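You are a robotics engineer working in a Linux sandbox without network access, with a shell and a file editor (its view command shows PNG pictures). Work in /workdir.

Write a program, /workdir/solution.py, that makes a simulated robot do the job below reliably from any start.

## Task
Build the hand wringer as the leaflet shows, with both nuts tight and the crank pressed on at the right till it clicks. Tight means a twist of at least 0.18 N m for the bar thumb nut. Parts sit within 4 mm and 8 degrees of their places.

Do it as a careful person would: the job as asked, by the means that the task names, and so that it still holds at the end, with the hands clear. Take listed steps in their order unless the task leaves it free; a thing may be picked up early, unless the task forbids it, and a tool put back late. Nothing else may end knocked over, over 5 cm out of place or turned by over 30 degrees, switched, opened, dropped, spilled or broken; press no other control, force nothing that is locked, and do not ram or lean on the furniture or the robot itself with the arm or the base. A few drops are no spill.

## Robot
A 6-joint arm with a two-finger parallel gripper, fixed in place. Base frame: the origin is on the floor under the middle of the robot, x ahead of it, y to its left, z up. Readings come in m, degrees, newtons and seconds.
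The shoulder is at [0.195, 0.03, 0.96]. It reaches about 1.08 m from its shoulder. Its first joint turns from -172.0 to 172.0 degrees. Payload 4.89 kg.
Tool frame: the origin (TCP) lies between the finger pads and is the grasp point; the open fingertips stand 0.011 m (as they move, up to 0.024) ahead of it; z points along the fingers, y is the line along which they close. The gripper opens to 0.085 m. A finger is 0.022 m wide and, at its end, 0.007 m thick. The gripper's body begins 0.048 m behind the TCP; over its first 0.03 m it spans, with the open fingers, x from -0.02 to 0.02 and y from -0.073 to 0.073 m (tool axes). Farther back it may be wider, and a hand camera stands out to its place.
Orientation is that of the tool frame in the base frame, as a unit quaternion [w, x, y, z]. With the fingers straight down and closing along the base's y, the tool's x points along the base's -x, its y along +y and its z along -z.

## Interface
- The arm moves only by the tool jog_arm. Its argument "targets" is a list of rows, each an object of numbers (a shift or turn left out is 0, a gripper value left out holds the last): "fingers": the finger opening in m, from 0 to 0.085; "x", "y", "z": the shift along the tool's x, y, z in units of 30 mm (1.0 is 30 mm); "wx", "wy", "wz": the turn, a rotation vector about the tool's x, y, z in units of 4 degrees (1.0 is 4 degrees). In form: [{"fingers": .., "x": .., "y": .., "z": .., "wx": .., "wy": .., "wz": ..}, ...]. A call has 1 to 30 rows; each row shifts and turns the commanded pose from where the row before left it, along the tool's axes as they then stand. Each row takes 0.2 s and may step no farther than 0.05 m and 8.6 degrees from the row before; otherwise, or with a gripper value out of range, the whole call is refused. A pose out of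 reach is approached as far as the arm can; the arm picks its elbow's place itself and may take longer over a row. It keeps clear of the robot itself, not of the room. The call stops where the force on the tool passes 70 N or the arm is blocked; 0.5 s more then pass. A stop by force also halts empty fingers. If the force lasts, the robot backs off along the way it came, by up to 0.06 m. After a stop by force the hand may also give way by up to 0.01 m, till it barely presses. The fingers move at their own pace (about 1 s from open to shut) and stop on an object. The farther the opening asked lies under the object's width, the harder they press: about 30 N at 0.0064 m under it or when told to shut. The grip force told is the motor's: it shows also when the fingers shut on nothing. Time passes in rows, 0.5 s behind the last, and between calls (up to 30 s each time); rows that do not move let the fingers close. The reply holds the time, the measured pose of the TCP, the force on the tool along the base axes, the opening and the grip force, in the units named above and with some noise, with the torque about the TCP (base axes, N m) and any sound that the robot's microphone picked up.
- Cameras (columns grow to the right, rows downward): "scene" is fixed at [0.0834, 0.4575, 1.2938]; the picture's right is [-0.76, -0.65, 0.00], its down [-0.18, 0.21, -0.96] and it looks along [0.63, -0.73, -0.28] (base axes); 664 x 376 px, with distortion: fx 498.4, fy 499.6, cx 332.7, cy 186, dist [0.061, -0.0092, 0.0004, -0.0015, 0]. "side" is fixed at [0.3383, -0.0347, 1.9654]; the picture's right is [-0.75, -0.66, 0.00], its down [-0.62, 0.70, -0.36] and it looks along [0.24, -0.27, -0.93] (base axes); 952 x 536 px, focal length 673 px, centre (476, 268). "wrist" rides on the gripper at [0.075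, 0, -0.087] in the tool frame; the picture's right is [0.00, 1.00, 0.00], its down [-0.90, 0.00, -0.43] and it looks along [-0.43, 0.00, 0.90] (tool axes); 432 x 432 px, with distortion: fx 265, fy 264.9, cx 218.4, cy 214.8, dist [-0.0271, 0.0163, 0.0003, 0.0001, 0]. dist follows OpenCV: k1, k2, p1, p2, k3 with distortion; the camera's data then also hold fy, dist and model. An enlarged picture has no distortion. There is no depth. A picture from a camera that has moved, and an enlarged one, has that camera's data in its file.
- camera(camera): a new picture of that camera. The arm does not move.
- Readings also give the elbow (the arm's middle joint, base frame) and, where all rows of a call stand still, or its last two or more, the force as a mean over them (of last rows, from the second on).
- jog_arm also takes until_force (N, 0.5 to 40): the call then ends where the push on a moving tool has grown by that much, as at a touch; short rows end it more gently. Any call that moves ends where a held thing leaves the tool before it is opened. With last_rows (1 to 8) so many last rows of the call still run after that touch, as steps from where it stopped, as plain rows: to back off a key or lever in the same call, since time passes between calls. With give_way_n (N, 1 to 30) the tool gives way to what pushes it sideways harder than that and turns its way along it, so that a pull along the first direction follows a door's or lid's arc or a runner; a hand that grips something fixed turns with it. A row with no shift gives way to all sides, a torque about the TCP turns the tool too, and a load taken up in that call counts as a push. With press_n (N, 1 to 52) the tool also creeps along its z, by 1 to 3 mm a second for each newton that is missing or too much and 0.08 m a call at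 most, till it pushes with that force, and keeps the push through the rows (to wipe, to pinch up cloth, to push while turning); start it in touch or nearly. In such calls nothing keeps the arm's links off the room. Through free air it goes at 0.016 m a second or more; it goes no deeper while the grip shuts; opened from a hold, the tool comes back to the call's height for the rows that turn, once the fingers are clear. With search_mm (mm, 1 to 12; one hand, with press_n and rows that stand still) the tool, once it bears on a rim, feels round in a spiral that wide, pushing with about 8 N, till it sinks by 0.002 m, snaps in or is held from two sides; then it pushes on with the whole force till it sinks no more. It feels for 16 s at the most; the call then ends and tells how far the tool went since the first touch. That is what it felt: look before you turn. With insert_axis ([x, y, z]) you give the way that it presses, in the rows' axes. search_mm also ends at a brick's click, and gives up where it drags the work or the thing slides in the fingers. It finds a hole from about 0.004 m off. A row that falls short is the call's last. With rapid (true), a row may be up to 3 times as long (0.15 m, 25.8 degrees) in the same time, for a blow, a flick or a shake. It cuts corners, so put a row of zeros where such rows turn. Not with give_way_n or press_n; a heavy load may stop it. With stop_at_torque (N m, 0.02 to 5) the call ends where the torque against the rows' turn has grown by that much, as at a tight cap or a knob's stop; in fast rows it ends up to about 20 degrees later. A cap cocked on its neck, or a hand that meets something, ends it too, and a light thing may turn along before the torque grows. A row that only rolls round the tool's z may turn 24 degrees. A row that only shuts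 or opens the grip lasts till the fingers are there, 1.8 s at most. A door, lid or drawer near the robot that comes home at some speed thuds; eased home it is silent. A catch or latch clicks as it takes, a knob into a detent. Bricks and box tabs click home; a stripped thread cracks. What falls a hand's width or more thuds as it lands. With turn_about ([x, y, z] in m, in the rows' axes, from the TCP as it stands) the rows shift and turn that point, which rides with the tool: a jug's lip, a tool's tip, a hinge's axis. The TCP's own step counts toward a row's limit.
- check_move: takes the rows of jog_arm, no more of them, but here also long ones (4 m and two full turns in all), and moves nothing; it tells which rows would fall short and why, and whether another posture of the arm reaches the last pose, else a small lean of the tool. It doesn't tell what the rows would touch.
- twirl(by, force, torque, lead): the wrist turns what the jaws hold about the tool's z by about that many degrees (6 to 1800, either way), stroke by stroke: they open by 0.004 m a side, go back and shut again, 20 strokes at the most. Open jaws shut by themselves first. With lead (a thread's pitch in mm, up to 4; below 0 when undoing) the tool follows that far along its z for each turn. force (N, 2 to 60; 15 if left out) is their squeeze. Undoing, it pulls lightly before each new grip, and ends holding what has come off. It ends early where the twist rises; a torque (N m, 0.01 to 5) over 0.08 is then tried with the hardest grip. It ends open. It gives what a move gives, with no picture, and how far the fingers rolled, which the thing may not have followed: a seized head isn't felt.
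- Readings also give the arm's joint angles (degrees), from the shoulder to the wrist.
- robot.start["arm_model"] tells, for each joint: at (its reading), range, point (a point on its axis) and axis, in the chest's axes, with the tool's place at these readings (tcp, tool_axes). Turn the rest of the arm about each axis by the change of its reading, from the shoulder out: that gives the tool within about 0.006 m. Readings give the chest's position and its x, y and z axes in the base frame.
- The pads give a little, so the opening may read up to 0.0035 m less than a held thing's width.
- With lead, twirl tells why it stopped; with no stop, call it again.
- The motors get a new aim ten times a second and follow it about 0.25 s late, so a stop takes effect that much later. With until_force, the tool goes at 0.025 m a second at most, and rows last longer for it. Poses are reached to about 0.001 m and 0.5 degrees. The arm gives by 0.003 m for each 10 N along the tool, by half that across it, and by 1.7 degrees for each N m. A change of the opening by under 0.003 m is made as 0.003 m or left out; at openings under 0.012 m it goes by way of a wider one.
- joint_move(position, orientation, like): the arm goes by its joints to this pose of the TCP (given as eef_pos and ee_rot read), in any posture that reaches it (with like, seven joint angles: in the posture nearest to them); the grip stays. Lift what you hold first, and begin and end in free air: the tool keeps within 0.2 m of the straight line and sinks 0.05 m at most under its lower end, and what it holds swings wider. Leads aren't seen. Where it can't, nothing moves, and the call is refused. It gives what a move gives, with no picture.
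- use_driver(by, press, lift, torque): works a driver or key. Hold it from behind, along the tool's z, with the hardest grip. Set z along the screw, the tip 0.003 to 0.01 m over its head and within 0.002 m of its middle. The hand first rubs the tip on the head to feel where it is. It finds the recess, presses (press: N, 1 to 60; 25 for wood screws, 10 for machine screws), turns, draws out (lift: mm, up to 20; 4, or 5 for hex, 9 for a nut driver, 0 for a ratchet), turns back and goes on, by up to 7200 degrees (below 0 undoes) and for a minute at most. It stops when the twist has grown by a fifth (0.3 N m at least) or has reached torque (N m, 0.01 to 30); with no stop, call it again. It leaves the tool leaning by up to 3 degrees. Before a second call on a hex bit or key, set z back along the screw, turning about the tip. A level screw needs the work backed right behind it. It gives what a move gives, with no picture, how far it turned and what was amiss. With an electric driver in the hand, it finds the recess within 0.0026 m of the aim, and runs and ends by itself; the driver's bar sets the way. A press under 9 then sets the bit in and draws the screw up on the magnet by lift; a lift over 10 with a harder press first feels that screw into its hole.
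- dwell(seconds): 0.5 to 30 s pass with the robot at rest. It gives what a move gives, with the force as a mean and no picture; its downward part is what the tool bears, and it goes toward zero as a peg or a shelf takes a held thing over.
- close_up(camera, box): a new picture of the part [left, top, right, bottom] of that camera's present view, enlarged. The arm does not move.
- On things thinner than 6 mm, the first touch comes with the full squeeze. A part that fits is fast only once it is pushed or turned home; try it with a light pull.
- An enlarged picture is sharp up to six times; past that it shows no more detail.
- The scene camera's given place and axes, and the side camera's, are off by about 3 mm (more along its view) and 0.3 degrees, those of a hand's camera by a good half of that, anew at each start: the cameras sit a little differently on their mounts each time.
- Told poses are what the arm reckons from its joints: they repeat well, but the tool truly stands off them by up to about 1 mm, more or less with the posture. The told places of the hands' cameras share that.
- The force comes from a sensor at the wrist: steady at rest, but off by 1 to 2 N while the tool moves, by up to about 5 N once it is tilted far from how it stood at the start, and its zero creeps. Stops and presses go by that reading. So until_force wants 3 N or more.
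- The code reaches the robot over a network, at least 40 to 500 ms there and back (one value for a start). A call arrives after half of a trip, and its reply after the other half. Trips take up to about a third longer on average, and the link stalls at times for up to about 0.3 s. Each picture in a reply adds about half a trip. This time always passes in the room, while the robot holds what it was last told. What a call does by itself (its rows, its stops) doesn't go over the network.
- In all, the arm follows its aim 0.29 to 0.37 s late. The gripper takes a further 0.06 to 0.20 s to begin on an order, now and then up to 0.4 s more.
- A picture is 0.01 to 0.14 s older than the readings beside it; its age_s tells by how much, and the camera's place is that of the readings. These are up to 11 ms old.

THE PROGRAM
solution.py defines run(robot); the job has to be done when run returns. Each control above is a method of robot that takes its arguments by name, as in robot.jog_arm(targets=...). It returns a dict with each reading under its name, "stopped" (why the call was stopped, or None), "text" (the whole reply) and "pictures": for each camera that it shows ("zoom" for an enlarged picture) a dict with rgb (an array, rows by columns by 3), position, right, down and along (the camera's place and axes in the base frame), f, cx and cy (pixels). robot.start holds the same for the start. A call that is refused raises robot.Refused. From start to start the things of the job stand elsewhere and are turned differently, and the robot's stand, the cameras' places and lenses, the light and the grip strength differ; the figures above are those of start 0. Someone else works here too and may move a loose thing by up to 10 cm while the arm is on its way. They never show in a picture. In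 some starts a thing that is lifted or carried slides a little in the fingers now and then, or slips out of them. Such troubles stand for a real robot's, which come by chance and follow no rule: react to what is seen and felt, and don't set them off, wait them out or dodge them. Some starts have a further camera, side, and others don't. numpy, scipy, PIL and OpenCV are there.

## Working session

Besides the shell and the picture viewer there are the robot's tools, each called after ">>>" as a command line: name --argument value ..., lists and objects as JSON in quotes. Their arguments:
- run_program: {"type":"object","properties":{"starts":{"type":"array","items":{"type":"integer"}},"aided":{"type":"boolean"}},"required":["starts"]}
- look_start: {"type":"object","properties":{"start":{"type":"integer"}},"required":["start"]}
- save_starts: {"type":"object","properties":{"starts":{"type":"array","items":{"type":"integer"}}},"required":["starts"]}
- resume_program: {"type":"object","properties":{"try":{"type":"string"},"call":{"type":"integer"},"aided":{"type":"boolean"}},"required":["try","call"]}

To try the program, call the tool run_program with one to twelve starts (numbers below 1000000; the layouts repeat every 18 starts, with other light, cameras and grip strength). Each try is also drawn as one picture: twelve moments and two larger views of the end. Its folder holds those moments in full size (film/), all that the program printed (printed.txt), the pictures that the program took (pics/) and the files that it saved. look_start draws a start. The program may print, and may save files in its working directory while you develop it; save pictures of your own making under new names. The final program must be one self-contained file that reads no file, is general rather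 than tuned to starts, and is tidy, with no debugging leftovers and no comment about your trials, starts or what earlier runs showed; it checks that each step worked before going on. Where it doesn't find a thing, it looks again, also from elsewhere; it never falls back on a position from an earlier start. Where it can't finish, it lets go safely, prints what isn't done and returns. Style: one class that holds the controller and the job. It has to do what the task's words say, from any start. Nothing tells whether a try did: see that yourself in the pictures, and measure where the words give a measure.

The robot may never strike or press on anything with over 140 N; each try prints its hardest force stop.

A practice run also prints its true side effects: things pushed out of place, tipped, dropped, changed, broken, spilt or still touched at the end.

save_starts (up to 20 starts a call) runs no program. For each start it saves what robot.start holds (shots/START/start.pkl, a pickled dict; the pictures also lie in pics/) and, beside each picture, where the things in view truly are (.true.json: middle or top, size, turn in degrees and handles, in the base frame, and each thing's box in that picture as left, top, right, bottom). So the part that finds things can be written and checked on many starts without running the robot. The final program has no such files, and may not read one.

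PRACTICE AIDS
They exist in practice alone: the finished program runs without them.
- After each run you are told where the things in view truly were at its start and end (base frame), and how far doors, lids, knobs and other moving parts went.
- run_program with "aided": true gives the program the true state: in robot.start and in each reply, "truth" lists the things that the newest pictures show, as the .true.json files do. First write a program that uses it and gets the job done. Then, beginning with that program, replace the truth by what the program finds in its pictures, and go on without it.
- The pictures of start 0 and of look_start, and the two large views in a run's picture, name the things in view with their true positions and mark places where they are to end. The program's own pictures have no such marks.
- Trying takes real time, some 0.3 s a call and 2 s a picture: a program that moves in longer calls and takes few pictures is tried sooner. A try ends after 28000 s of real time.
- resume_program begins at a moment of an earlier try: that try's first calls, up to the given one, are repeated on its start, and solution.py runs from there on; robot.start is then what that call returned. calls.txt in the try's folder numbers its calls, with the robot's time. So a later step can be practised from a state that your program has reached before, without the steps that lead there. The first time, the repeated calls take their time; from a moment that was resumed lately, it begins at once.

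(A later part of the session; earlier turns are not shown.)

```bash
cd /workdir/dev; sed -n 420,860p job.py
```

```text
        for lean, yaw in product((0, 12, -12, 25, -25), heading + np.arange(0, 360, 45)):
            tool = lifted(pose(foot) @ facing_down(yaw, lean) @ shift(z=-fingertip(0)), 0.2 * abs(lean))
            while min(gap(hand_shape(0), tool @ shift(z=-back), solid, thing.pose, 3) for back in (0, 15)) < 2.5:
                tool = pose(-2.5 * way) @ tool
            if all(self.clearance(tool @ shift(z=-back), 0) > 1.5 for back in (0, 20, APPROACH)):
                yield tool

    def push_plan(self, thing):
        """A push that takes a part to where it is easier to grip."""
        plans = []
        for heading in range(0, 360, 30):
            pushes = [apply(turn(Z, heading), length * X) for length in (15, 35, 60, 90, 130)]
            pushes = list(takewhile(lambda push: self.slides(thing, push), pushes))
            tools = list(self.pushers(thing, heading)) if pushes else []
            for push in pushes:
                tools = [tool for tool in tools if all(self.clearance(T, 0, skip=thing) > 1.5
                                                       for T in blend(tool, pose(push) @ tool, 20))]
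                if tools:
                    score = (self.openness(thing, pose(push) @ thing.pose) - np.linalg.norm(push) / 2500
                             - 0.2 * self.pushed.count(heading))
                    plans.append(SimpleNamespace(tool=tools[0], heading=heading, push=push, score=score))
        return max(plans, key=lambda plan: plan.score, default=None)

    def strain(self, T):
        """How awkward a tool pose is for the arm."""
        posture = self.posture(T)
        return (posture.roll / 150) ** 2 + ((posture.spare - 250) / 200) ** 2 if posture else np.inf

    # ------------------------------------------------------------ taking and setting down

    def settle(self, goal, way, pivot=None):
        """Comes to a pose along a way, with a last turn about the rollers' axis: the arm stops a little short of
        its aim, and so does that where it matters least."""
        pivot = pose(goal[:3, 3] if pivot is None else pivot)
        before = pose(4 * way) @ pivot @ turn(self.frame[:3, 1], 1.2) @ inv(pivot) @ goal
        return self.jog(blend(self.aim, before) + [before, goal, goal])

    def pick(self, thing, plan):
        """Takes a part, after a last look that it still lies there."""
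        solid, tool = thing.solid, plan.lie @ plan.grip.pose
        self.fingers(plan.opening)
        if not self.travel(tool @ shift(z=-APPROACH)):
            return False
        size = min(2 * solid.radius + 40, 220)
        view = knowing(self.look(apply(plan.lie, solid.centre), size), self.obstacles(thing))
        fit = refine(solid, plan.lie, [view], (3, 2, 1.2, 0.8), (1.5, 1.5, 1.5, 1, 1, 1), (0, 0))
        log('last look', round(fit.edges, 2), int(fit.count), show(inv(plan.lie) @ fit.pose), 'grip', show(plan.grip.pose), plan.opening)  #DEV
        if fit.edges < KINDS[thing.kind].crisp - 0.05 or differ(solid, plan.lie, fit.pose) > 4:
            return False
        tool = tool @ shift(y=(apply(fit.pose, solid.centre) - apply(plan.lie, solid.centre)) @ tool[:3, 1])
        reached = self.line(tool @ shift(z=-APPROACH + 8)) and self.line(tool, until_force=8)
        if not reached and apart(self.tool, tool)[0] > 2:
            log('blocked', show(inv(tool) @ self.tool), self.force)  #DEV
            self.line(self.aim @ shift(z=-APPROACH))
            return False
        self.fingers(0)
        log('gripped', round(self.opening, 1), self.force)  #DEV
        if not -5 < self.opening - plan.grip.width < 2:
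            self.let_go(plan.opening)
            return False
        self.forget(thing)
        self.held = SimpleNamespace(kind=thing.kind, pose=inv(plan.grip.pose), width=self.opening, edges=0,
                                    origin=plan.lie)
        if not self.line(lifted(self.aim, 8), 2, until_force=18):
            self.let_go(plan.opening)
            return False
        for height in range(30, 200, 20):
            above = self.raised(self.aim, self.aim[2, 3] + height)
            if self.clearance(above, self.opening, self.load) > 8:
                break
        self.line(above)
        return self.holding() and self.see_held()

    def holding(self):
        """Whether the part is still between the fingers."""
        if self.held and self.opening < self.held.width - 4:
            log('lost', brief(self.reading))  #DEV
            self.held, self.stale = None, True
        return self.held is not None

    def held_views(self):
        """Pictures of the held part and what lies under it."""
        solid, T = self.load[0], self.tool @ self.held.pose
        if solid.radius < 50:
            return [self.look(apply(T, solid.centre) - 10 * Z, 2 * solid.radius + 55)]
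        ends = apply(T, [(0, y, solid.centre[2]) for y in (-80, 80)])
        return [self.look(max(ends, key=lambda end: end @ self.tool[:3, 0]), 90), self.look()]

    def see_held(self, views=None):
        """Measures how the part sits in the fingers, where it may have slid over the pads or turned on them."""
        views = views or self.held_views()
        solid, tool = self.load[0], views[0].tool
        views = [knowing(view, self.obstacles()) for view in views]
        closing = np.abs(self.held.pose[1, :3])
        slack = np.r_[3 - 2.6 * closing, 0.6 + 4 * closing] + KINDS[self.held.kind].wobble
        fits = [refine(solid, tool @ self.held.pose, views, (3, 2, 1.2, 0.7, 0.5), slack, (0, 0))]
        if fits[0].edges < (self.held.edges or np.inf) - 0.05:
            slides = grid(13.5, 1.5)[:, (0, 2, 1)] @ tool[:3, :3].T
            match = colour_matcher(solid, views, apply(tool @ self.held.pose, solid.centre), slides)
            rough = [match((tool @ turn(Y, angle * min(1, 40 / solid.radius)) @ self.held.pose)[:3, :3])
                     for angle in range(-35, 36, 7)]
            fits += [refine(solid, fit.pose, views, (4, 3, 2, 1.2, 0.7, 0.5), 1.5 * slack, (0, 0))
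                     for fit in best_distinct(solid, rough, 4, 1.5)]
        fit = max(fits, key=lambda f: f.edges * min(1, 1.3 * f.count / (fits[0].count + 1)) + 0.06 * (f is fits[0]))
        log('held', [round(float(f.edges), 2) for f in fits], int(fit.count), show(inv(tool @ self.held.pose) @ fit.pose), round(self.opening, 1))  #DEV
        keep_views('held ' + self.held.kind, views, [(solid, fit.pose)]) if len(fits) > 1 else 0  #DEV
        if fit.edges < max(KINDS[self.held.kind].crisp - 0.05, 0.78 * self.held.edges):
            return False
        self.held.pose, self.held.edges = inv(tool) @ fit.pose, fit.edges
        return True

    def let_go(self, opening):
        """Opens the fingers and draws the hand back."""
        self.holding()
        self.held = None
        self.fingers(opening)
        self.line(self.aim @ shift(z=-APPROACH))

    def put_down(self, target):
        """Sets the held part down at a pose, by touch."""
        name, tool = self.held.kind, target @ inv(self.held.pose)
        if not (self.travel(lifted(tool, 25)) and self.holding()):
            return False
        self.line(lifted(tool, 6), until_force=8)
        self.line(lifted(self.aim, -14), 1, until_force=3)
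        log('put down', show(inv(tool) @ self.tool), self.force)  #DEV
        self.note_loose(name, self.tool @ self.held.pose)
        self.let_go(self.held.width + 7)
        return True

    def push(self, thing):
        """Pushes a hemmed-in part into the open with the shut fingers."""
        plan = self.push_plan(thing)
        log('shove', plan and (plan.push.round(), round(plan.score, 2), show(inv(self.frame) @ plan.tool)))  #DEV
        if not plan:
            return
        self.pushed.append(plan.heading)
        self.fingers(0)
        if not self.travel(plan.tool @ shift(z=-APPROACH)):
            return
        if self.line(plan.tool, until_force=6):
            self.line(pose(plan.push + 3 * unit(plan.push)) @ plan.tool, 4, until_force=8)
            log('shoved', brief(self.reading))  #DEV
            thing.pose = pose((self.aim - plan.tool)[:3, 3]) @ thing.pose
            self.line(pose(-4 * unit(plan.push)) @ self.aim)
        self.line(self.aim @ shift(z=-APPROACH))

    def set_aside(self):
        """Lays the held part on a free spot, or else back where it came from."""
        if not self.holding():
            return
        origin, grip = self.held.origin, inv(self.held.pose)
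        up = max(KINDS[self.held.kind].sides, key=lambda side: side @ origin[2, :3])
        targets = sorted(self.free_poses(self.load[0], up, None), key=lambda t: self.strain(t[0] @ grip) + t[1])
        targets = [T for T, _ in targets if self.clearance(T @ grip, self.opening + 7, ground=False) > 2.5
                   and self.height(hand_shape(round(self.opening)), T @ grip) > 0]
        for target in targets[:6] + [origin]:
            if self.holding():
                self.put_down(target)

    # ------------------------------------------------------------ fitting the parts

    def line_up(self, step, hover):
        """Brings the held part to a pose before its seat, by pictures that show both it and the frame."""
        way, own = self.frame[:3, :3] @ step.way, inv(self.frame) @ hover
        goal, lags = hover @ inv(self.held.pose), []
        if not self.travel(pose(way * 20) @ goal):
            return False
        for look in range(6):
            if not (self.settle(goal, way, hover[:3, 3]) and self.holding()):
                return False
            views = self.held_views()
            if not self.see_held(views):
                return False
            tool = views[0].tool
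            views = [knowing(view, self.obstacles()[1:] + [(self.load[0], tool @ self.held.pose)]) for view in views]
            frame = refine(FRAME, self.frame, views, (2.5, 1.5, 1, 0.6), (1, 1, 0.6, 0.05, 0.05, 0.1), (0, 0))
            wanted = frame.pose @ own
            part = self.aligned(step.kind, tool @ self.held.pose, wanted)
            error = between(inv(self.frame) @ part @ inv(own), inv(self.frame) @ wanted @ inv(own))
            across = np.linalg.norm(np.cross(wanted[:3, 3] - part[:3, 3], way))
            askew = np.linalg.norm(error[3:] * (0.5, 0.2, 1)) * self.load[0].radius
            log('line up', round(frame.edges, 2), int(frame.count), show(inv(self.frame) @ frame.pose), 'error', show(inv(part) @ wanted), 'lag', show(inv(goal) @ tool))  #DEV
            keep_views(step.name, views, [(FRAME, frame.pose), (self.load[0], tool @ self.held.pose)])  #DEV
            if max(across, askew) < step.play * (1 + 0.1 * look + 0.08 * look ** 2):
                return True
            lags.append(between(goal, tool))
            goal = wanted @ inv(part) @ tool @ small(-np.mean(2 * lags + [np.zeros(6)], axis=0))
        return False

    @staticmethod
    def aligned(name, T, like):
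        """The pose of a round part, spun about its axis to come nearest to another pose."""
        axle = KINDS[name].axle
        return T if axle is None else T @ turn(axle, np.degrees(between(T, like)[3:] @ axle))

    def short_of(self, goal, step):
        """How far the tool stands out from a goal along a step's way."""
        return (self.tool[:3, 3] - goal[:3, 3]) @ self.frame[:3, :3] @ step.way

    def held_seating(self, step, alikes):
        """The seat for the part as it now sits in the fingers; one that passes tilted may also end a little so."""
        leans = (0, 0.8, -0.8, 1.6, -1.6) if step.tilt else (0,)
        return self.seating(step, inv(self.held.pose), self.held.width, -0.7, alikes, leans)

    def insert(self, step):
        """Takes the held part to its seat, fits it and lets go; the part stays in the hand where that fails."""
        seating = self.held_seating(step, KINDS[step.kind].alike)
        if not seating: log('no seating')  #DEV
        if not seating:
            return False
        out, middle = pose(self.frame[:3, :3] @ step.way * step.stand_off), pose(self.load[0].centre)
        passing = min((seating.seat @ middle @ turn(X, side * step.tilt) @ inv(middle) for side in SIDES),
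                      key=lambda T: (T @ inv(self.held.pose))[2, 2])
        seating = self.line_up(step, out @ passing) and self.held_seating(step, [seating.alike])
        if not seating: log('no seating after line-up', seating)  #DEV
        if not seating:
            return False
        goal = inv(out) @ self.aim
        if step.kind == 'thumb nut':
            return self.screw_on(step, goal)
        if step.kind == 'crank':
            return self.press_on(step, goal)
        level = self.level_between_posts(step, goal, inv(passing) @ seating.seat) if step.tilt else goal
        lowered = level is not None and self.lower(step, level, seating.drop)
        if lowered:
            self.holding()
            opening, self.held = self.opening + 8, None
            self.fingers(opening)
        self.line(lifted(self.aim, step.stand_off + 15 - self.short_of(goal, step)))
        return lowered

    def level_between_posts(self, step, tilted, righting):
        """Passes the tilted pan between the posts and levels it there, giving way to them; gives the new goal."""
        if not self.line(lifted(tilted, step.entry), 20, until_force=6):
            return None
        level = tilted @ self.held.pose @ righting @ inv(self.held.pose)
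        free, across = self.force, self.frame[:3, 1]
        stages = blend(lifted(tilted, step.entry), lifted(level, step.entry), angle=4.1)
        aside = 0.0
        for stage in stages[1:]:
            self.line(pose(aside * across) @ stage)
            push = (self.force - free) @ across
            aside += np.sign(push) * (0.15 * abs(push) + 0.35) * (abs(push) > 0.8)
        log('level', round(push, 1), round(aside, 1))  #DEV
        return pose(aside * across) @ level

    def lower(self, step, goal, drop):
        """Lowers the held part by touch, and tries again close by where it catches."""
        above = step.entry + 6
        for nudge in NUDGES:
            aim = pose(self.frame[:3, :2] @ nudge) @ goal
            for height, pace, force in ((step.entry + 6, 20, 8), (step.entry - 5, 1.5, 4), (drop + 4, 20, 8),
                                        (drop or -5, 1.2, 4)):
                if height <= min(above, self.short_of(goal, step) + 3):
                    if not self.line(lifted(aim, height), pace, until_force=force):
                        break
            short = self.short_of(goal, step)
            log('lower', step.name, nudge, 'drop', drop, 'short', round(short - drop, 1), self.force, self.reading['moment'], bool(self.reading['stopped']))  #DEV
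            if not self.holding() or short - drop < 3.8:
                return True
            if short > step.entry + 5:
                break
            above = short + 6
            self.line(lifted(self.aim, 6))
            self.line(lifted(aim, above))
        return False

    def nut_rise(self, step):
        """How far above its seat a nut stands on its stud, as seen between the open fingers; None if it is gone."""
        solid, seat = SHAPES[step.kind], self.frame @ step.seat
        views = [knowing(self.look(seat[:3, 3], 75), self.obstacles())]
        fits = [refine(solid, lifted(seat, rise), views, (2, 1.2, 0.8), (0.6, 0.6, 2, 1, 1, 0.1), (0, 0))
                for rise in (0, 3, 6, 9, 12)]
        fit = max(fits, key=lambda f: f.edges)
        log('nut', round(fit.edges, 2), show(inv(seat) @ fit.pose))  #DEV
        return fit.pose[2, 3] - seat[2, 3] if fit.edges > KINDS[step.kind].crisp - 0.05 else None

    def twirl(self, by, torque):
        """Turns the nut between the jaws; tells whether its twist rose to the torque."""
        self.reading = self.robot.twirl(by=by, force=15, torque=torque, lead=float(np.sign(by)))
        self.aim = self.tool
        log('twirl', brief(self.reading))  #DEV
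        return 'torque' in (self.reading['stopped'] or '')

    def tighten(self, step, goal):
        """Spins the nut between the jaws down till it has twice in a row borne the twist asked for. A nut that
        binds too high is backed off first; where the pads slip, less is asked, but still more than the job needs."""
        stops = unseen = 0
        for by, torque in NUT_TWIRLS:
            stops = stops + 1 if self.twirl(120 if stops else by, torque) else 0
            rise = self.nut_rise(step)
            unseen = unseen + 1 if rise is None else 0
            if stops and (rise or 0) > 4.5:
                stops = 0
                self.twirl(-300, torque)
                self.fingers(38)
            if stops > 1 or unseen > 1:
                break
            roll = between(goal, self.aim)[5]
            self.line(lifted(goal, 3 if stops else 6) @ turn(Z, np.degrees(roll)), until_force=8)
        self.fingers(38)
        self.line(lifted(self.aim, 40))
        return stops > 0

    def screw_on(self, step, goal):
        """Sets the held nut on its stud by touch and tightens it."""
        self.line(lifted(goal, step.entry + 6), until_force=6)
        self.line(lifted(goal, 3), 1, until_force=4)
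        log('nut touch', round(self.short_of(goal, step), 1), self.force)  #DEV
        if not self.holding():
            return False
        self.held = None
        return self.tighten(step, goal)

    def screw_further(self, step, plan):
        """Tightens a nut that was found on its stud."""
        tool = plan.lie @ plan.grip.pose
        if not self.travel(lifted(tool, APPROACH), plan.opening):
            return False
        self.line(lifted(tool, 3), until_force=8)
        return self.tighten(step, lifted(tool, (self.frame @ step.seat - plan.lie)[2, 3]))

    def on_stud(self, step, T):
        """Whether a part is a nut that has caught the thread of a step's stud."""
        x, y, rise = (inv(self.frame @ step.seat) @ T)[:3, 3]
        return step.kind == 'thumb nut' and np.hypot(x, y) < 2.5 and -3 < rise < 6.5

    def press_on(self, step, goal):
        """Feels the held crank onto the shaft and pushes till it clicks, but no harder than the frame stands."""
        way = self.frame[:3, :3] @ step.way
        self.snapped = False
        self.line(pose(way * (step.entry + 5)) @ goal)
        self.line(pose(way * -3) @ goal, 1.5, until_force=5)
        log('crank touch', round(self.short_of(goal, step), 1), brief(self.reading))  #DEV
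        if self.holding() and self.short_of(goal, step) > step.entry - 5:
            self.line(pose(way * 3) @ self.aim)
            self.jog([self.aim] * 10, press_n=10, search_mm=4, insert_axis=(-way @ self.aim[:3, :3]).tolist())
            self.aim = self.tool
            log('crank search', round(self.short_of(goal, step), 1), brief(self.reading))  #DEV
        for _ in range(16):
            if (self.snapped or not self.holding() or not -5 < self.short_of(goal, step) < step.entry - 5
                    or self.force @ way > 48):
                break
            self.line(pose(way * -1.5) @ self.aim)
            log('crank push', round(self.short_of(goal, step), 1), brief(self.reading))  #DEV
        back = pose(way * (step.stand_off - self.short_of(goal, step))) @ self.aim
        if not self.snapped and self.line(back, 3, until_force=8):
            return False
        self.line(pose(way * (self.short_of(self.aim, step) - 0.5)) @ self.aim)
        self.let_go(38)
        return True

    def off_seat(self, step):
        """How far pictures from several sides show the part of a step off its seat."""
        solid, seat = SHAPES[step.kind], self.frame @ step.seat
        views = self.views_of(solid, seat, 3)
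        fit = refine(solid, seat, views, (2, 1.2, 0.8), (1, 1, 1, 1, 1, 1))
        log('inspect', step.name, len(views), round(fit.edges, 2), int(fit.count), show(inv(seat) @ fit.pose), round(differ(solid, seat, fit.pose), 1))  #DEV
        keep_views('seen ' + step.name, views, [(solid, fit.pose)]) if fit.edges < KINDS[step.kind].crisp + 0.1 else 0  #DEV
        if fit.edges < KINDS[step.kind].crisp or self.end_for_end(step.kind, fit.pose, views):
            return np.inf
        return differ(solid, seat, fit.pose)

    def seated(self, step):
        """Whether the part of a step sits right; if not, it is entered in the map as the next to be taken."""
        off = self.off_seat(step)
        if off > min(2, step.tolerance) and self.follow_frame():
            off = self.off_seat(step)
        if off > step.tolerance:
            self.note_loose(step.kind, self.frame @ step.seat).trouble = -3
        return off <= step.tolerance

    # ------------------------------------------------------------ the job

    def attempt(self, step):
        """Takes a part one grip nearer to its seat; tells whether it then sits there."""
        thing = self.locate(step.kind)
        if self.fastened and differ(thing.solid, thing.pose, self.frame @ step.seat) < step.tolerance:
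            self.forget(thing)
            return True
        plan = self.grip_plan(step, thing)
        log('plan', plan and plan.target is not None, self.reading['time_s'])  #DEV
        fitted = False
        if not plan:
            thing.trouble += 1
            self.push(thing)
        elif self.on_stud(step, thing.pose):
            self.forget(thing)
            fitted = self.screw_further(step, plan)
        elif not self.pick(thing, plan):
            thing.trouble += 1
        elif plan.target is not None:
            self.put_down(plan.target)
        else:
            fitted = self.insert(step) or self.holding() and self.insert(step)
            if self.holding():
                self.set_aside()
                if not self.held:
                    self.follow_frame()
        self.fastened |= bool(fitted)
        return fitted and self.seated(step)

    def do(self, step):
        """Fits the part of a step, and starts over where it is lost, is held badly or doesn't sit right."""
        self.unreached, self.pushed, self.fastened = [], [], step.kind not in ('thumb nut', 'crank')
        for _ in range(14):
            if self.attempt(step):
                return self.built.append(step)
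            self.set_aside()
            if self.held:
                break
        raise Unfinished(f'the {step.name} could not be fitted')

    def withdraw(self):
        """Lays down what is still held, and takes the hand clear of the work."""
        self.set_aside()
        if self.held:
            self.line(lifted(self.aim, self.site[2, 3] - self.aim[2, 3]), 10, until_force=4)
            self.let_go(self.held.width + 10)
        if self.site is not None:
            self.unreached = []
            self.travel(self.site @ shift(-120, -120, 300) @ DOWN, OPEN)

    def build(self):
        try:
            self.find_frame()
            for step in STEPS[len(self.built):]:
                checkpoint(self, step)  #DEV
                self.do(step)
        except (Unfinished, self.robot.Refused) as reason:
            print(f'Stopped: {reason}. Not done:', ', '.join(step.name for step in STEPS[len(self.built):]))
        self.withdraw()


def run(robot):
    robot = Spy(robot)  #DEV
    wringer = Wringer(robot)
    restore(wringer)  #DEV
    wringer.build()
    print('built', len(wringer.built))  #DEV
```

```bash
cd /workdir/dev; cat kit.py arm.py spy.py
```

```text
# ---------------------------------------------------------------- how the parts are held and where they go

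def patch(xs, ys, zs):
    return np.array(list(product(*(np.linspace(a, b, int((b - a) / 1.5) + 1) for a, b in (xs, ys, zs)))))


def pinches(closing, width, contact, middle, depths, offsets, angles, seats=True, cost=0.0):
    """Tool poses, in a part's axes, that bring the pads onto its contact points; the poorer the hold, the dearer."""
    grips = []
    for angle, side, depth, offset in product(angles, SIDES, depths, offsets):
        axes = turn(closing, angle)[:3, :3] @ np.c_[np.cross(Z, side * closing), side * closing, -Z]
        tip = middle + axes @ (offset, 0, depth)
        x, _, z = ((contact - tip) @ axes).T
        hold = np.sqrt(np.clip((11 - np.abs(x)) / 5, 0, 1) * np.clip(-z / 7, 0, 1) * (z > -37)).sum()
        grips.append(SimpleNamespace(pose=pose(tip - fingertip(width) * axes[:, 2], axes), width=width, hold=hold,
                                     cost=cost + 0.03 * abs(offset) + 0.01 * depth,
                                     seats=seats(angle, offset) if callable(seats) else seats))
    firmest = max(grip.hold for grip in grips)
    for grip in grips:
        grip.cost -= np.log(grip.hold / firmest + 1e-9)
    return [grip for grip in grips if grip.hold > 0.15 * firmest]


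def block_grips(height, flange, depths):
    """By the flanges' faces, as the block goes into its slot, or by the flanges' ends, to turn it over."""
    every, offsets = range(0, 360, 15), range(-8, 9, 4)
    faces = np.vstack([patch((-17, 17), (0, 0), (0, flange))]
                      + [patch((x, x + 5), (0, 0), (flange, height)) for x in (-12, 7) if height > flange])
    ends = np.vstack([patch((0, 0), (y, y + 3), (0, flange)) for y in (-11, 8)])
    return (pinches(Y, 23.2, faces, height / 2 * Z, depths, offsets, every,
                    lambda angle, offset: min(angle, 360 - angle) <= 45 and abs(offset) <= 4)
            + pinches(X, 34.8, ends, flange / 2 * Z, range(-6, 11, 2), offsets, every, False, 0.3))


def long_grips(width, heights, reach, depths, angles, end=0):
    """Across a long part, in its middle or up to some way off it; towards its ends only to move it elsewhere."""
    end = max(end, reach)
    contact = patch((0, 0), (-end - 11, end + 11), heights)
    return [grip for offset in [0] + [side * offset for offset in range(12, end + 1, 11) for side in SIDES]
            for grip in pinches(X, width, contact, offset * Y + np.mean(heights) * Z, depths, [0], angles,
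                                abs(offset) <= reach, 0.03 * abs(offset))]


def nut_grips():
    return pinches(Y, 25.5, patch((0, 0), (0, 0), (-3, 6.5)), 0 * Z, np.arange(-2, 9), np.arange(-6, 7, 1.5),
                   range(0, 360, 15), lambda angle, offset: angle == 0 and offset == 0)


def crank_grips():
    """By the hub, to press it on, or by the handle, to stand it on its back."""
    return (pinches(X, 24, patch((0, 0), (-21, 0), (0, 0)), -10.5 * Y, range(0, 11, 2), range(-6, 7, 3),
                    range(0, 360, 5))
            + [SimpleNamespace(**dict(vars(grip), pose=shift(0, -36, -48) @ turn(Y, 90) @ grip.pose)) for grip in
               pinches(X, 17.6, patch((0, 0), (-10, 8), (0, 0)), 0 * Z, range(0, 11, 2), range(-6, 7, 3),
                       range(0, 360, 15), False)])


def spins(axis, degrees):
    return [turn(axis, angle) for angle in degrees]


def kind(solid, paints, count, rests, grips, alike=(np.eye(4),), axle=None, ready=Z, crisp=0.5, wobble=0):
    """A kind of part: the paints to find it by, its number in the kit, how it can lie (side up, degrees of yaw),
    its grips, the turns that leave it alike, the axis that it is round about, the side up that it is taken from,
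    the least share of its edges that a picture of it shows, and how far more than others it may move in a grip."""
    sides = [up for up in (X, -X, Y, -Y, Z, -Z)
             if any(np.allclose(up, apply(spin, rest)) for rest, _ in rests for spin in alike)]
    return SimpleNamespace(solid=solid, paints=paints, count=count, rests=tuple(rests), grips=grips, alike=alike,
                           sides=sides, axle=axle, ready=ready, crisp=crisp, wobble=wobble)


BLOCK_RESTS = (Z, 180), (-Z, 180), (X, 360), (Y, 360)
END_FOR_END = spins(Z, (0, 180))
ROLLER_GRIPS = long_grips(38, (0, 0), 34, (7, 9), (0, 15, -15, 30, -30), 67)
KINDS = {
    'pressure roller': kind(pressure_roller_shape(), ['red'], 1, [(Z, 180)], ROLLER_GRIPS, END_FOR_END, Y),
    'drive roller': kind(drive_roller_shape(), ['cream'], 1, [(Z, 360)], ROLLER_GRIPS, axle=Y),
    'top bar': kind(bar_shape(), ['green'], 1, [(Z, 180)],
                    long_grips(16, (11, 24), 45, (-4, -2, 0, 2, 5), (0, 10, -10, 20, -20, 30, -30, 40, -40)), END_FOR_END),
    'drip pan': kind(pan_shape(), ['steel'], 1, [(Z, 180)],
                     long_grips(80, (1, 17), 56, (-3, -1, 1, 3), (0, 10, -10, 15, -15, 20, -20)), END_FOR_END, crisp=0.45),
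    'crank': kind(crank_shape(), ['red'], 1, [(X, 360), (-X, 360), (-Y, 360), ((0, 1, -0.6), 360)], crank_grips(),
                  ready=-Y, wobble=(1.2, 0, 0, 0, 4, 0)),
    'pressure block': kind(pressure_block_shape(), ['yellow', 'black'], 2, BLOCK_RESTS,
                           block_grips(21.9, 21.9, range(-3, 10, 2)), END_FOR_END),
    'bearing block': kind(bearing_shape(), ['wood'], 2, BLOCK_RESTS, block_grips(26.8, 13.7, range(-3, 12, 2)),
                          END_FOR_END),
    'thumb nut': kind(nut_shape(), ['brass'], 2, [(Z, 1), (-Z, 1), (X, 360)], nut_grips(),
                      spins(Z, range(0, 360, 30)), Z, crisp=0.4)}
SHAPES = {name: KINDS[name].solid for name in KINDS}
SHAFT_END = shape(SHAPES['drive roller'].pieces[-1:])
CRADLES = shape([box((-24, 24), (y - 7, y + 7), (-23, -3), 'wood') for y in (-55, 55)])


def step(name, kind, seat, entry, stand_off, play, way=Z, drop=0, tilt=0, tolerance=2.8):
    """A step of the leaflet: the part's seat in the frame, how far out of it the part first meets its guide and is
    lined up, how closely, the way out, how far it may slide down by itself, its tilt to pass between the posts,
    and how far off its seat it may end."""
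    return SimpleNamespace(name=name, kind=kind, seat=seat, entry=entry, stand_off=stand_off, play=play, way=way,
                           drop=drop, tilt=tilt, tolerance=tolerance)


HANDS = ('left', 1), ('right', -1)
STEPS = ([step('drip pan', 'drip pan', shift(z=15), 98, 178, 0.9, tilt=24)]
         + [step(f'{hand} bearing block', 'bearing block', shift(0, 90 * s, 49.6), 105.4, 112, 0.35, drop=24)
            for hand, s in HANDS]
         + [step('drive roller', 'drive roller', shift(z=69.5), 26, 100, 0.6),
            step('pressure roller', 'pressure roller', shift(z=107.5), 60, 68, 0.45, tolerance=1.5)]
         + [step(f'{hand} pressure block', 'pressure block', shift(0, 90 * s, 119.9), 35, 42, 0.35) for hand, s in HANDS]
         + [step('top bar', 'top bar', shift(z=155), 21.4, 30, 0.45)]
         + [step(f'{hand} thumb nut', 'thumb nut', shift(-23 * s, 90 * s, 172.6), 10.6, 33, 0.35) for hand, s in HANDS]
         + [step('crank', 'crank', shift(0, -109.5, 69.5), 18.3, 30, 0.3, -Y)])
NUT_TWIRLS = [(700, 0.28)] + 3 * [(1000, 0.28)] + 3 * [(600, 0.25)] + 3 * [(600, 0.22)]
NUDGES = (0, 0), (0, 0.7), (0, -0.7), (0.9, 0), (-0.9, 0), (0, 1.5), (0, -1.5), (1, 1), (-1, -1), (1, -1), (-1, 1)


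DOWN = pose(axes=np.diag([-1.0, 1.0, -1.0]))
OPEN = 85
APPROACH = 45.0
TIP_GAP = 1.4
LEEWAYS = 2.5, 1.0
WORK_LEVEL = 890.0
ROW_UNITS = np.array([1 / 30] * 3 + [np.degrees(1) / 4] * 3)


def facing_down(yaw=0.0, lean=0.0):
    """The tool's axes with the fingers down, leaning by some degrees the way the hand camera looks."""
    return turn(Z, yaw) @ turn(Y, -lean) @ DOWN


def lifted(T, height):
    return shift(z=height) @ T


def blend(A, B, step=40.0, angle=8.0, extra_roll=0.0):
    """Evenly spaced poses after A up to B: the tool's z swings the short way while the tool rolls about it."""
    axis = np.cross(A[:3, 2], B[:3, 2])
    swing = unit(axis) * np.arctan2(np.linalg.norm(axis), A[:3, 2] @ B[:3, 2])
    roll = between(pose(axes=Rotation.from_rotvec(swing).as_matrix()) @ A, B)[5] + np.radians(extra_roll)
    way = B[:3, 3] - A[:3, 3]
    count = max(1, int(np.ceil(max(np.linalg.norm(way) / step,
                                   np.degrees(np.hypot(np.linalg.norm(swing), roll)) / angle))))
    return [pose(A[:3, 3] + way * t, Rotation.from_rotvec(swing * t).as_matrix() @ A[:3, :3]
                 @ Rotation.from_rotvec(Z * roll * t).as_matrix()) for t in np.arange(1, count + 1) / count]


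class Unfinished(Exception):
    """The job can't be taken further."""


class Wringer:
    """Controls the arm and builds the hand wringer."""

    def __init__(self, robot):
        self.robot = robot
        self.reading = robot.start
        self.aim = self.tool
        first = make_view(robot.start['pictures']['wrist'])
        self.lens = SimpleNamespace(f=first.f, centre=first.centre, size=first.size)
        self.mounts = [inv(self.tool) @ first.told]
        self.mount = self.mounts[0]
        self.camera_error = np.eye(4)
        self.arm = self.read_arm()
        self.site = self.frame = None
        self.built = []
        self.loose = []
        self.stale = False
        self.snapped = self.fastened = False
        self.held = None
        self.board_colour = np.array([155.0, 146.0, 126.0])
        self.unreached = []
        self.pushed = []
        self.seatings = {}
        self.leeway = LEEWAYS[0]

    # ------------------------------------------------------------ readings and kinematics

    @property
    def tool(self):
        w, x, y, z = self.reading['ee_rot']
        return pose(1000 * np.array(self.reading['eef_pos']), Rotation.from_quat([x, y, z, w]).as_matrix())

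    @property
    def opening(self):
        return 1000 * self.reading['opening']

    @property
    def force(self):
        return np.array(self.reading['ft_force'])

    @property
    def camera(self):
        """The hand camera's true pose in the tool."""
        return self.mount @ self.camera_error

    def read_arm(self):
        model = self.robot.start['arm_model']
        point, side = 1000 * np.array(model['point']), np.array(model['axis'][1])
        flat = point - np.outer(point @ side, side)
        return SimpleNamespace(
            base=point[0] + 1000 * np.array(self.robot.start['chest position']),
            upper=np.linalg.norm(flat[3] - flat[1]), fore=np.linalg.norm(flat[4] - flat[3]),
            offset=(point[5] - point[0]) @ side,
            link=abs((point[6] - point[5]) @ np.array(model['axis'][5])),
            hand=abs((1000 * np.array(model['tcp']) - point[5]) @ np.array(model['axis'][6])),
            roll_limit=model['range'][6][1] - 4)

    def posture(self, T):
        """The last joint's angle and the wrist's joints for a tool pose; None if it is out of reach."""
        arm, x, z = self.arm, T[:3, 0], T[:3, 2]
        wrist = T[:3, 3] - arm.hand * z - arm.base
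        radius = np.hypot(wrist[0], wrist[1])
        if radius < arm.offset + 70 or wrist[0] < 60:
            return None
        heading = np.arctan2(wrist[1], wrist[0]) - np.arcsin(arm.offset / radius)
        side = np.array([-np.sin(heading), np.cos(heading), 0])
        link = unit(np.cross(z, side))
        inner = wrist - arm.link * link
        span = np.linalg.norm(inner - arm.offset * side)
        roll = np.degrees(np.arctan2(np.cross(-link, x) @ z, -link @ x))
        if not 170 < span < arm.upper + arm.fore - 4 or abs(z @ side) > 0.9 or abs(roll) > arm.roll_limit:
            return None
        end = inner - arm.offset * side
        along = (span ** 2 + arm.upper ** 2 - arm.fore ** 2) / (2 * span)
        elbow = unit(end) * along + np.cross(unit(end), side) * np.sqrt(max(arm.upper ** 2 - along ** 2, 0))
        if radius < 450:
            hand = wrist + np.outer((0, 60, 120, 170, 220), z)
            upper_arm = arm.offset * side + np.outer((0, 0.15, 0.3, 0.5, 0.75), elbow)
            if min(cdist(hand, upper_arm).min() - 180, cdist(hand, [0 * Z, -80 * Z]).min() - 230) < 0:
                return None
        joints = [wrist, (wrist + inner) / 2, inner, (inner + end) / 2, *np.linspace(end, elbow, 6)]
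        return SimpleNamespace(roll=roll, spare=arm.upper + arm.fore - span, joints=arm.base + np.array(joints))

    # ------------------------------------------------------------ free space

    def assembly(self):
        return [(FRAME, self.frame)] + [(SHAPES[step.kind], self.frame @ step.seat) for step in self.built]

    def obstacles(self, skip=None):
        return self.assembly() + [(thing.solid, thing.pose) for thing in self.loose if thing is not skip]

    def clearance(self, T, opening, load=None, skip=None, ground=True):
        """The least gap round the hand at a tool pose, and round a load (solid, pose in the tool) in it."""
        posture = self.posture(T)
        if posture is None or any(np.less(apart(T, other), (25, 12)).all() for other in self.unreached):
            return -np.inf
        if self.frame is None:
            return np.inf
        hand = hand_shape(round(opening))
        joints = apply(inv(self.site), posture.joints)
        least = min(distance(ROOM, joints).min() - 60, distance(GROUND, joints).min() - 90,
                    distance(FRAME, apply(inv(self.frame), posture.joints)).min() - 75)
        for solid, place in [(hand, T)] + ([(load[0], T @ load[1])] if load else []):
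            least = min(least, distance(ROOM, apply(inv(self.site) @ place, solid.dots[::2])).min(),
                        *(gap(solid, place, *other) for other in self.obstacles(skip)))
            if ground:
                least = min(least, self.height(solid, place))
        return least

    def height(self, solid, place):
        """How far a solid stands above the board and the bench."""
        points = apply(inv(self.site) @ place, solid.dots)
        return distance(GROUND, points[points[:, 2] < points[:, 2].min() + 14]).min()

    @property
    def load(self):
        return (SHAPES[self.held.kind], self.held.pose) if self.held else None

    def trace(self, corners):
        """Poses along straight legs, rolling the way the last joint allows; None if some are out of reach."""
        path = [corners[0]]
        for corner in corners[1:]:
            for extra_roll in (0, 360, -360):
                leg = blend(path[-1], corner, extra_roll=extra_roll)
                postures = [self.posture(T) for T in leg]
                if all(postures) and np.abs(np.diff([p.roll for p in postures] + [postures[-1].roll])).max() < 60:
                    before = self.posture(path[-1])
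                    if before is None or abs(before.roll - postures[0].roll) < 60:
                        path += leg
                        break
            else:
                return None
        return path[1:]

    def raised(self, T, level):
        """The pose above T at a level, drawn towards the robot as far as its reach asks."""
        above = lifted(T, max(0.0, level - T[2, 3]))
        inward = unit((self.arm.base - T[:3, 3]) * (1, 1, 0))
        for pull in range(0, 300, 20):
            if self.posture(pose(inward * pull) @ above):
                return pose(inward * pull) @ above
        return above

    def ways(self, start, goal):
        """The corners of some ways between two poses, the lowest and most direct first."""
        floor = self.frame[2, 3] if self.frame is not None else start[2, 3] - 250
        yield [start, goal]
        for level in floor + np.array([90, 160, 230, 270, 320]):
            up, over = self.raised(start, level), self.raised(goal, level)
            yield from ([start, over, goal], [start, up, goal], [start, up, over, goal])
        for level in (230, 300) if self.frame is not None else ():
            up, over = self.raised(start, floor + level), self.raised(goal, floor + level)
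            front = apply(self.site, (-130, -60, level))
            yield [start, up, pose(front, up[:3, :3]), pose(front, over[:3, :3]), over, goal]
            yield [start, up, pose(front) @ DOWN, over, goal]

    def route(self, goal, opening):
        """A clear path from the present aim to a goal, with a step aside at one end where that is hemmed in."""
        start = self.aim
        ends = [self.clearance(T, opening, self.load) for T in (start, goal)]
        if ends[1] == -np.inf:
            return None
        asides = [pose(60 * side + 30 * Z) for side in (-X, Y, -Y, X)]
        legs = [(start, goal)] + [(start, A @ goal) for A in asides] + [(A @ start, goal) for A in asides]
        for growth, leg in product((0.1, 0.01), legs):
            for corners in self.ways(*leg):
                corners = [start, *corners, goal]
                corners = [T for i, T in enumerate(corners) if i == 0 or sum(apart(corners[i - 1], T)) > 0.01]
                path = self.trace(corners) if len(corners) > 1 else [goal]
                if path and all(self.clearance(T, opening, self.load) >= self.margin(T, (start, goal), ends, growth)
                                for A, B in zip([start] + path, path) for T in blend(A, B, 14, 4.1)):
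                    return path
        return None

    @staticmethod
    def margin(T, ends, gaps, growth):
        """The gap asked of a path: 12 mm, and less close to an end that has less itself."""
        return min(12.0, *(max(g, -5) - 1 + growth * np.linalg.norm(T[:3, 3] - E[:3, 3]) for E, g in zip(ends, gaps)))

    # ------------------------------------------------------------ moving

    def jog(self, path, fingers=None, **options):
        """Runs the tool through poses; tells whether it got to the last."""
        for first in range(0, len(path), 30):
            poses = path[first:first + 30]
            rows = [dict(zip(('x', 'y', 'z', 'wx', 'wy', 'wz'), map(float, between(A, B) * ROW_UNITS)))
                    for A, B in zip([self.aim] + poses, poses)]
            if fingers is not None:
                rows[0]['fingers'] = float(fingers) / 1000
            self.reading = self.robot.jog_arm(targets=rows, **options)
            heard = self.reading['text'].partition('heard')[2].partition('\n')[0]
            self.snapped |= 'snap' in heard or 'click' in heard
            off, askew = apart(self.tool, poses[-1])
            beyond = 'out of reach' in self.reading['text']
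            if beyond and (off > 3 or askew > 2):
                self.unreached.append(poses[-1])
            if self.reading['stopped'] or off > (3 if beyond else 20) or askew > (2 if beyond else 5):
                if not self.reading['stopped']: log('JOG FAIL', round(off), round(askew), brief(self.reading))  #DEV
                self.aim = self.tool
                return False
            self.aim = poses[-1]
        return True

    def line(self, goal, step=40.0, **options):
        return self.jog(blend(self.aim, goal, step), **options)

    def fingers(self, opening):
        self.jog([self.aim], fingers=np.clip(opening, 0, OPEN))

    def travel(self, goal, opening=None):
        """Goes to a pose through free air."""
        path = self.route(goal, max(self.opening, opening or 0))
        if path is None: log('NO ROUTE', show(inv(self.frame) @ self.aim), show(inv(self.frame) @ goal), [round(self.clearance(T, max(self.opening, opening or 0), self.load), 1) for T in (self.aim, goal)])  #DEV
        if path is None:
            self.unreached.append(goal)
        if path is None or not self.jog(path + [goal], fingers=opening):
            return False
        off, askew = apart(self.tool, goal)
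        if off > 1.5 or askew > 0.8:
            self.aim = self.tool
        return True

    # ------------------------------------------------------------ taking pictures

    def window(self, tool, point, size):
        """The middle and half width (px) of a place in the hand camera's picture."""
        seen = apply(inv(tool @ self.camera), point)
        return project(self.lens, seen), self.lens.f * size / 2 / max(seen[2], 1.0)

    def snap(self, point=None, size=None, corners=None):
        """An enlarged picture of a place or between corners, or the whole picture without its distortion."""
        width = self.lens.size.min()
        middle, half = self.window(self.tool, point, size) if size else (self.lens.size / 2, width / 2)
        half = np.clip(half, width / 12, width / 2)
        middle = np.clip(middle, half, self.lens.size - half)
        corners = [int(round(c)) for c in corners or np.r_[middle - half, middle + half]]
        view = make_view(self.robot.close_up(camera='wrist', box=corners)['pictures']['zoom'])
        self.mounts.append(inv(self.tool) @ view.told)
        self.mount = self.mounts[0] @ small(np.mean([between(self.mounts[0], M) for M in self.mounts], axis=0))
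        view.tool, view.opening = view.told @ inv(self.mount), self.opening
        view.eye = view.told @ self.camera_error
        return view

    def stations(self, point, size, count):
        """Tool poses that show a place from well spread directions, past the fingers and the frame."""
        radial = np.degrees(np.arctan2(*(point - self.arm.base)[1::-1]))
        found = []
        for slant, azimuth in [(0, radial)] + list(product((22, 36, 48), radial + np.arange(-180, 180, 36))):
            back = apply(turn(Z, azimuth) @ turn(Y, -slant), Z)
            if self.hidden(point, back, min(size, 40) / 3):
                continue
            for reach, lean, yaw in product((330, 260) if size < 150 else (350, 400), (0, 15, -15, 30),
                                            (radial, azimuth)):
                axes = facing_down(yaw, lean)
                T = pose(point + back * reach - apply(axes, self.camera[:3, 3]), axes[:3, :3])
                (u, v), half = self.window(T, point, size)
                if (half < u < self.lens.size[0] - half and half < v < 0.62 * self.lens.size[1] - 0.45 * half
                        and self.clearance(T, OPEN) >= 14):
                    found.append((back, T, 0.004 * slant + 0.002 * apart(facing_down(radial), axes)[1]))
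                    break
        chosen = []
        while found and len(chosen) < count:
            spread = [min([np.arccos(np.clip(back @ other, -1, 1)) for other, _ in chosen] + [0.8]) - cost
                      for back, _, cost in found]
            chosen.append(found.pop(int(np.argmax(spread)))[:2])
        return [T for _, T in chosen]

    def hidden(self, point, back, radius):
        """Whether the frame, its parts or the room stand between a place and a camera in some direction."""
        eye = point + 330 * back
        rays = point + radius * np.array([0 * Z, X, -X, Y, -Y]) - eye
        return any((cast(solid, apply(inv(T), eye), unit(rays) @ T[:3, :3])[0] < 330 - 2 * radius).any()
                   for solid, T in [(ROOM, self.site)] + self.assembly())


import pickle, time, base64, zlib
CALLS=[0]; SHOT=[0]
def log(*a):
    with open('log.txt','a') as f: print(f'[{CALLS[0]}]',*[x.replace('\n',' | ') if isinstance(x,str) else x for x in a],file=f)
def brief(rep):
    return ' | '.join(l for l in rep['text'].split('\n') if not l.startswith(('ee_rot','joint','elbow','chest','time_s')))[:500]
def show(T):
    b=between(np.eye(4),T); return '('+' '.join(f'{v:.1f}' for v in b[:3])+' / '+' '.join(f'{v:.1f}' for v in np.degrees(b[3:]))+')'
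def keep_views(name,views,items):
    for v in views:
        SHOT[0]+=1
        d={k:getattr(v,k) for k in ('rgb','f','centre','size','told','tool','opening','eye')}
        nm={id(s):k for k,s in SHAPES.items()}; nm[id(FRAME)]='frame'; nm[id(CRADLES)]='cradles'
        d['items']=[(nm[id(s)],T) for s,T in items]; d['others']=[(nm[id(s)],T) for s,T in v.hiders if id(s) in nm]; d['board']=W[0].board_colour
        pickle.dump(d,open(f'v{CALLS[0]:03d}_{SHOT[0]}_{name.replace(" ","_")}.pkl','wb'))
W=[None]; STATE=None
def checkpoint(w,step):
    d={k:getattr(w,k) for k in ('frame','site','built','camera_error','board_colour','mount','arm','lens')}
    d['loose']=[{k:v for k,v in vars(t).items() if k!='solid'} for t in w.loose]
    pickle.dump(d,open(f'state{CALLS[0]}.pkl','wb')); log('=====',step.name,w.reading['time_s'])
def restore(w):
    W[0]=w
    if np.any(DROP): sabotage(w)
    if STATE:
        d=pickle.loads(zlib.decompress(base64.b64decode(STATE)))
        d['loose']=[SimpleNamespace(solid=SHAPES[t['kind']] if t['kind'] else CRADLES,**dict(dict(sure=True),**t)) for t in d['loose']]
        d.pop('aim',0); d.setdefault('site',d['frame']); d['built']=STEPS[:len(d['built'])]; vars(w).update(d); w.find_frame=lambda:0; w.mounts=[w.mount]*20
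class Spy:
    def __init__(s,r):
        s.r=r; s.start=dict(r.start); s.Refused=r.Refused
        if STATE:
            s.start=dict(pickle.loads(zlib.decompress(base64.b64decode(START)))); s.start['pictures']={'wrist':r.camera(camera='wrist')['pictures']['wrist']}
            CALLS[0]=AT+2
            rep=r.dwell(seconds=0.5); s.start.update({k:v for k,v in rep.items() if k!='pictures'})
    def __getattr__(s,n):
        def f(**kw):
            rep=getattr(s.r,n)(**kw); CALLS[0]+=1
            t=rep['text']
            if (rep.get('stopped') and 'until_force' not in kw) or 'heard' in t.lower(): log('!!',n,brief(rep))
            return rep
        return f

DROP=0
def sabotage(w):
    travel=w.travel; done=set(); rng=np.random.default_rng(int(np.asarray(w.robot.start['pictures']['wrist']['rgb']).sum()))
    def t(goal,opening=None):
        key=len(w.built)
        if w.held and key not in done:
            done.add(key); path=w.route(goal,w.opening)
            if path and rng.random()<(DROP if np.isscalar(DROP) else DROP[key]):
                fine=[T for A,B in zip([w.aim]+path,path) for T in blend(A,B,14,4.1)]
                n=rng.integers(0,len(fine))+1
                w.jog(fine[:n][::-2][::-1]); log('DROPPED',w.held.kind,f'{n}/{len(fine)}',show(inv(w.frame)@w.tool@w.held.pose))
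                w.fingers(w.opening+6); w.fingers(0)
                return False
        return travel(goal,opening)
    w.travel=t
```

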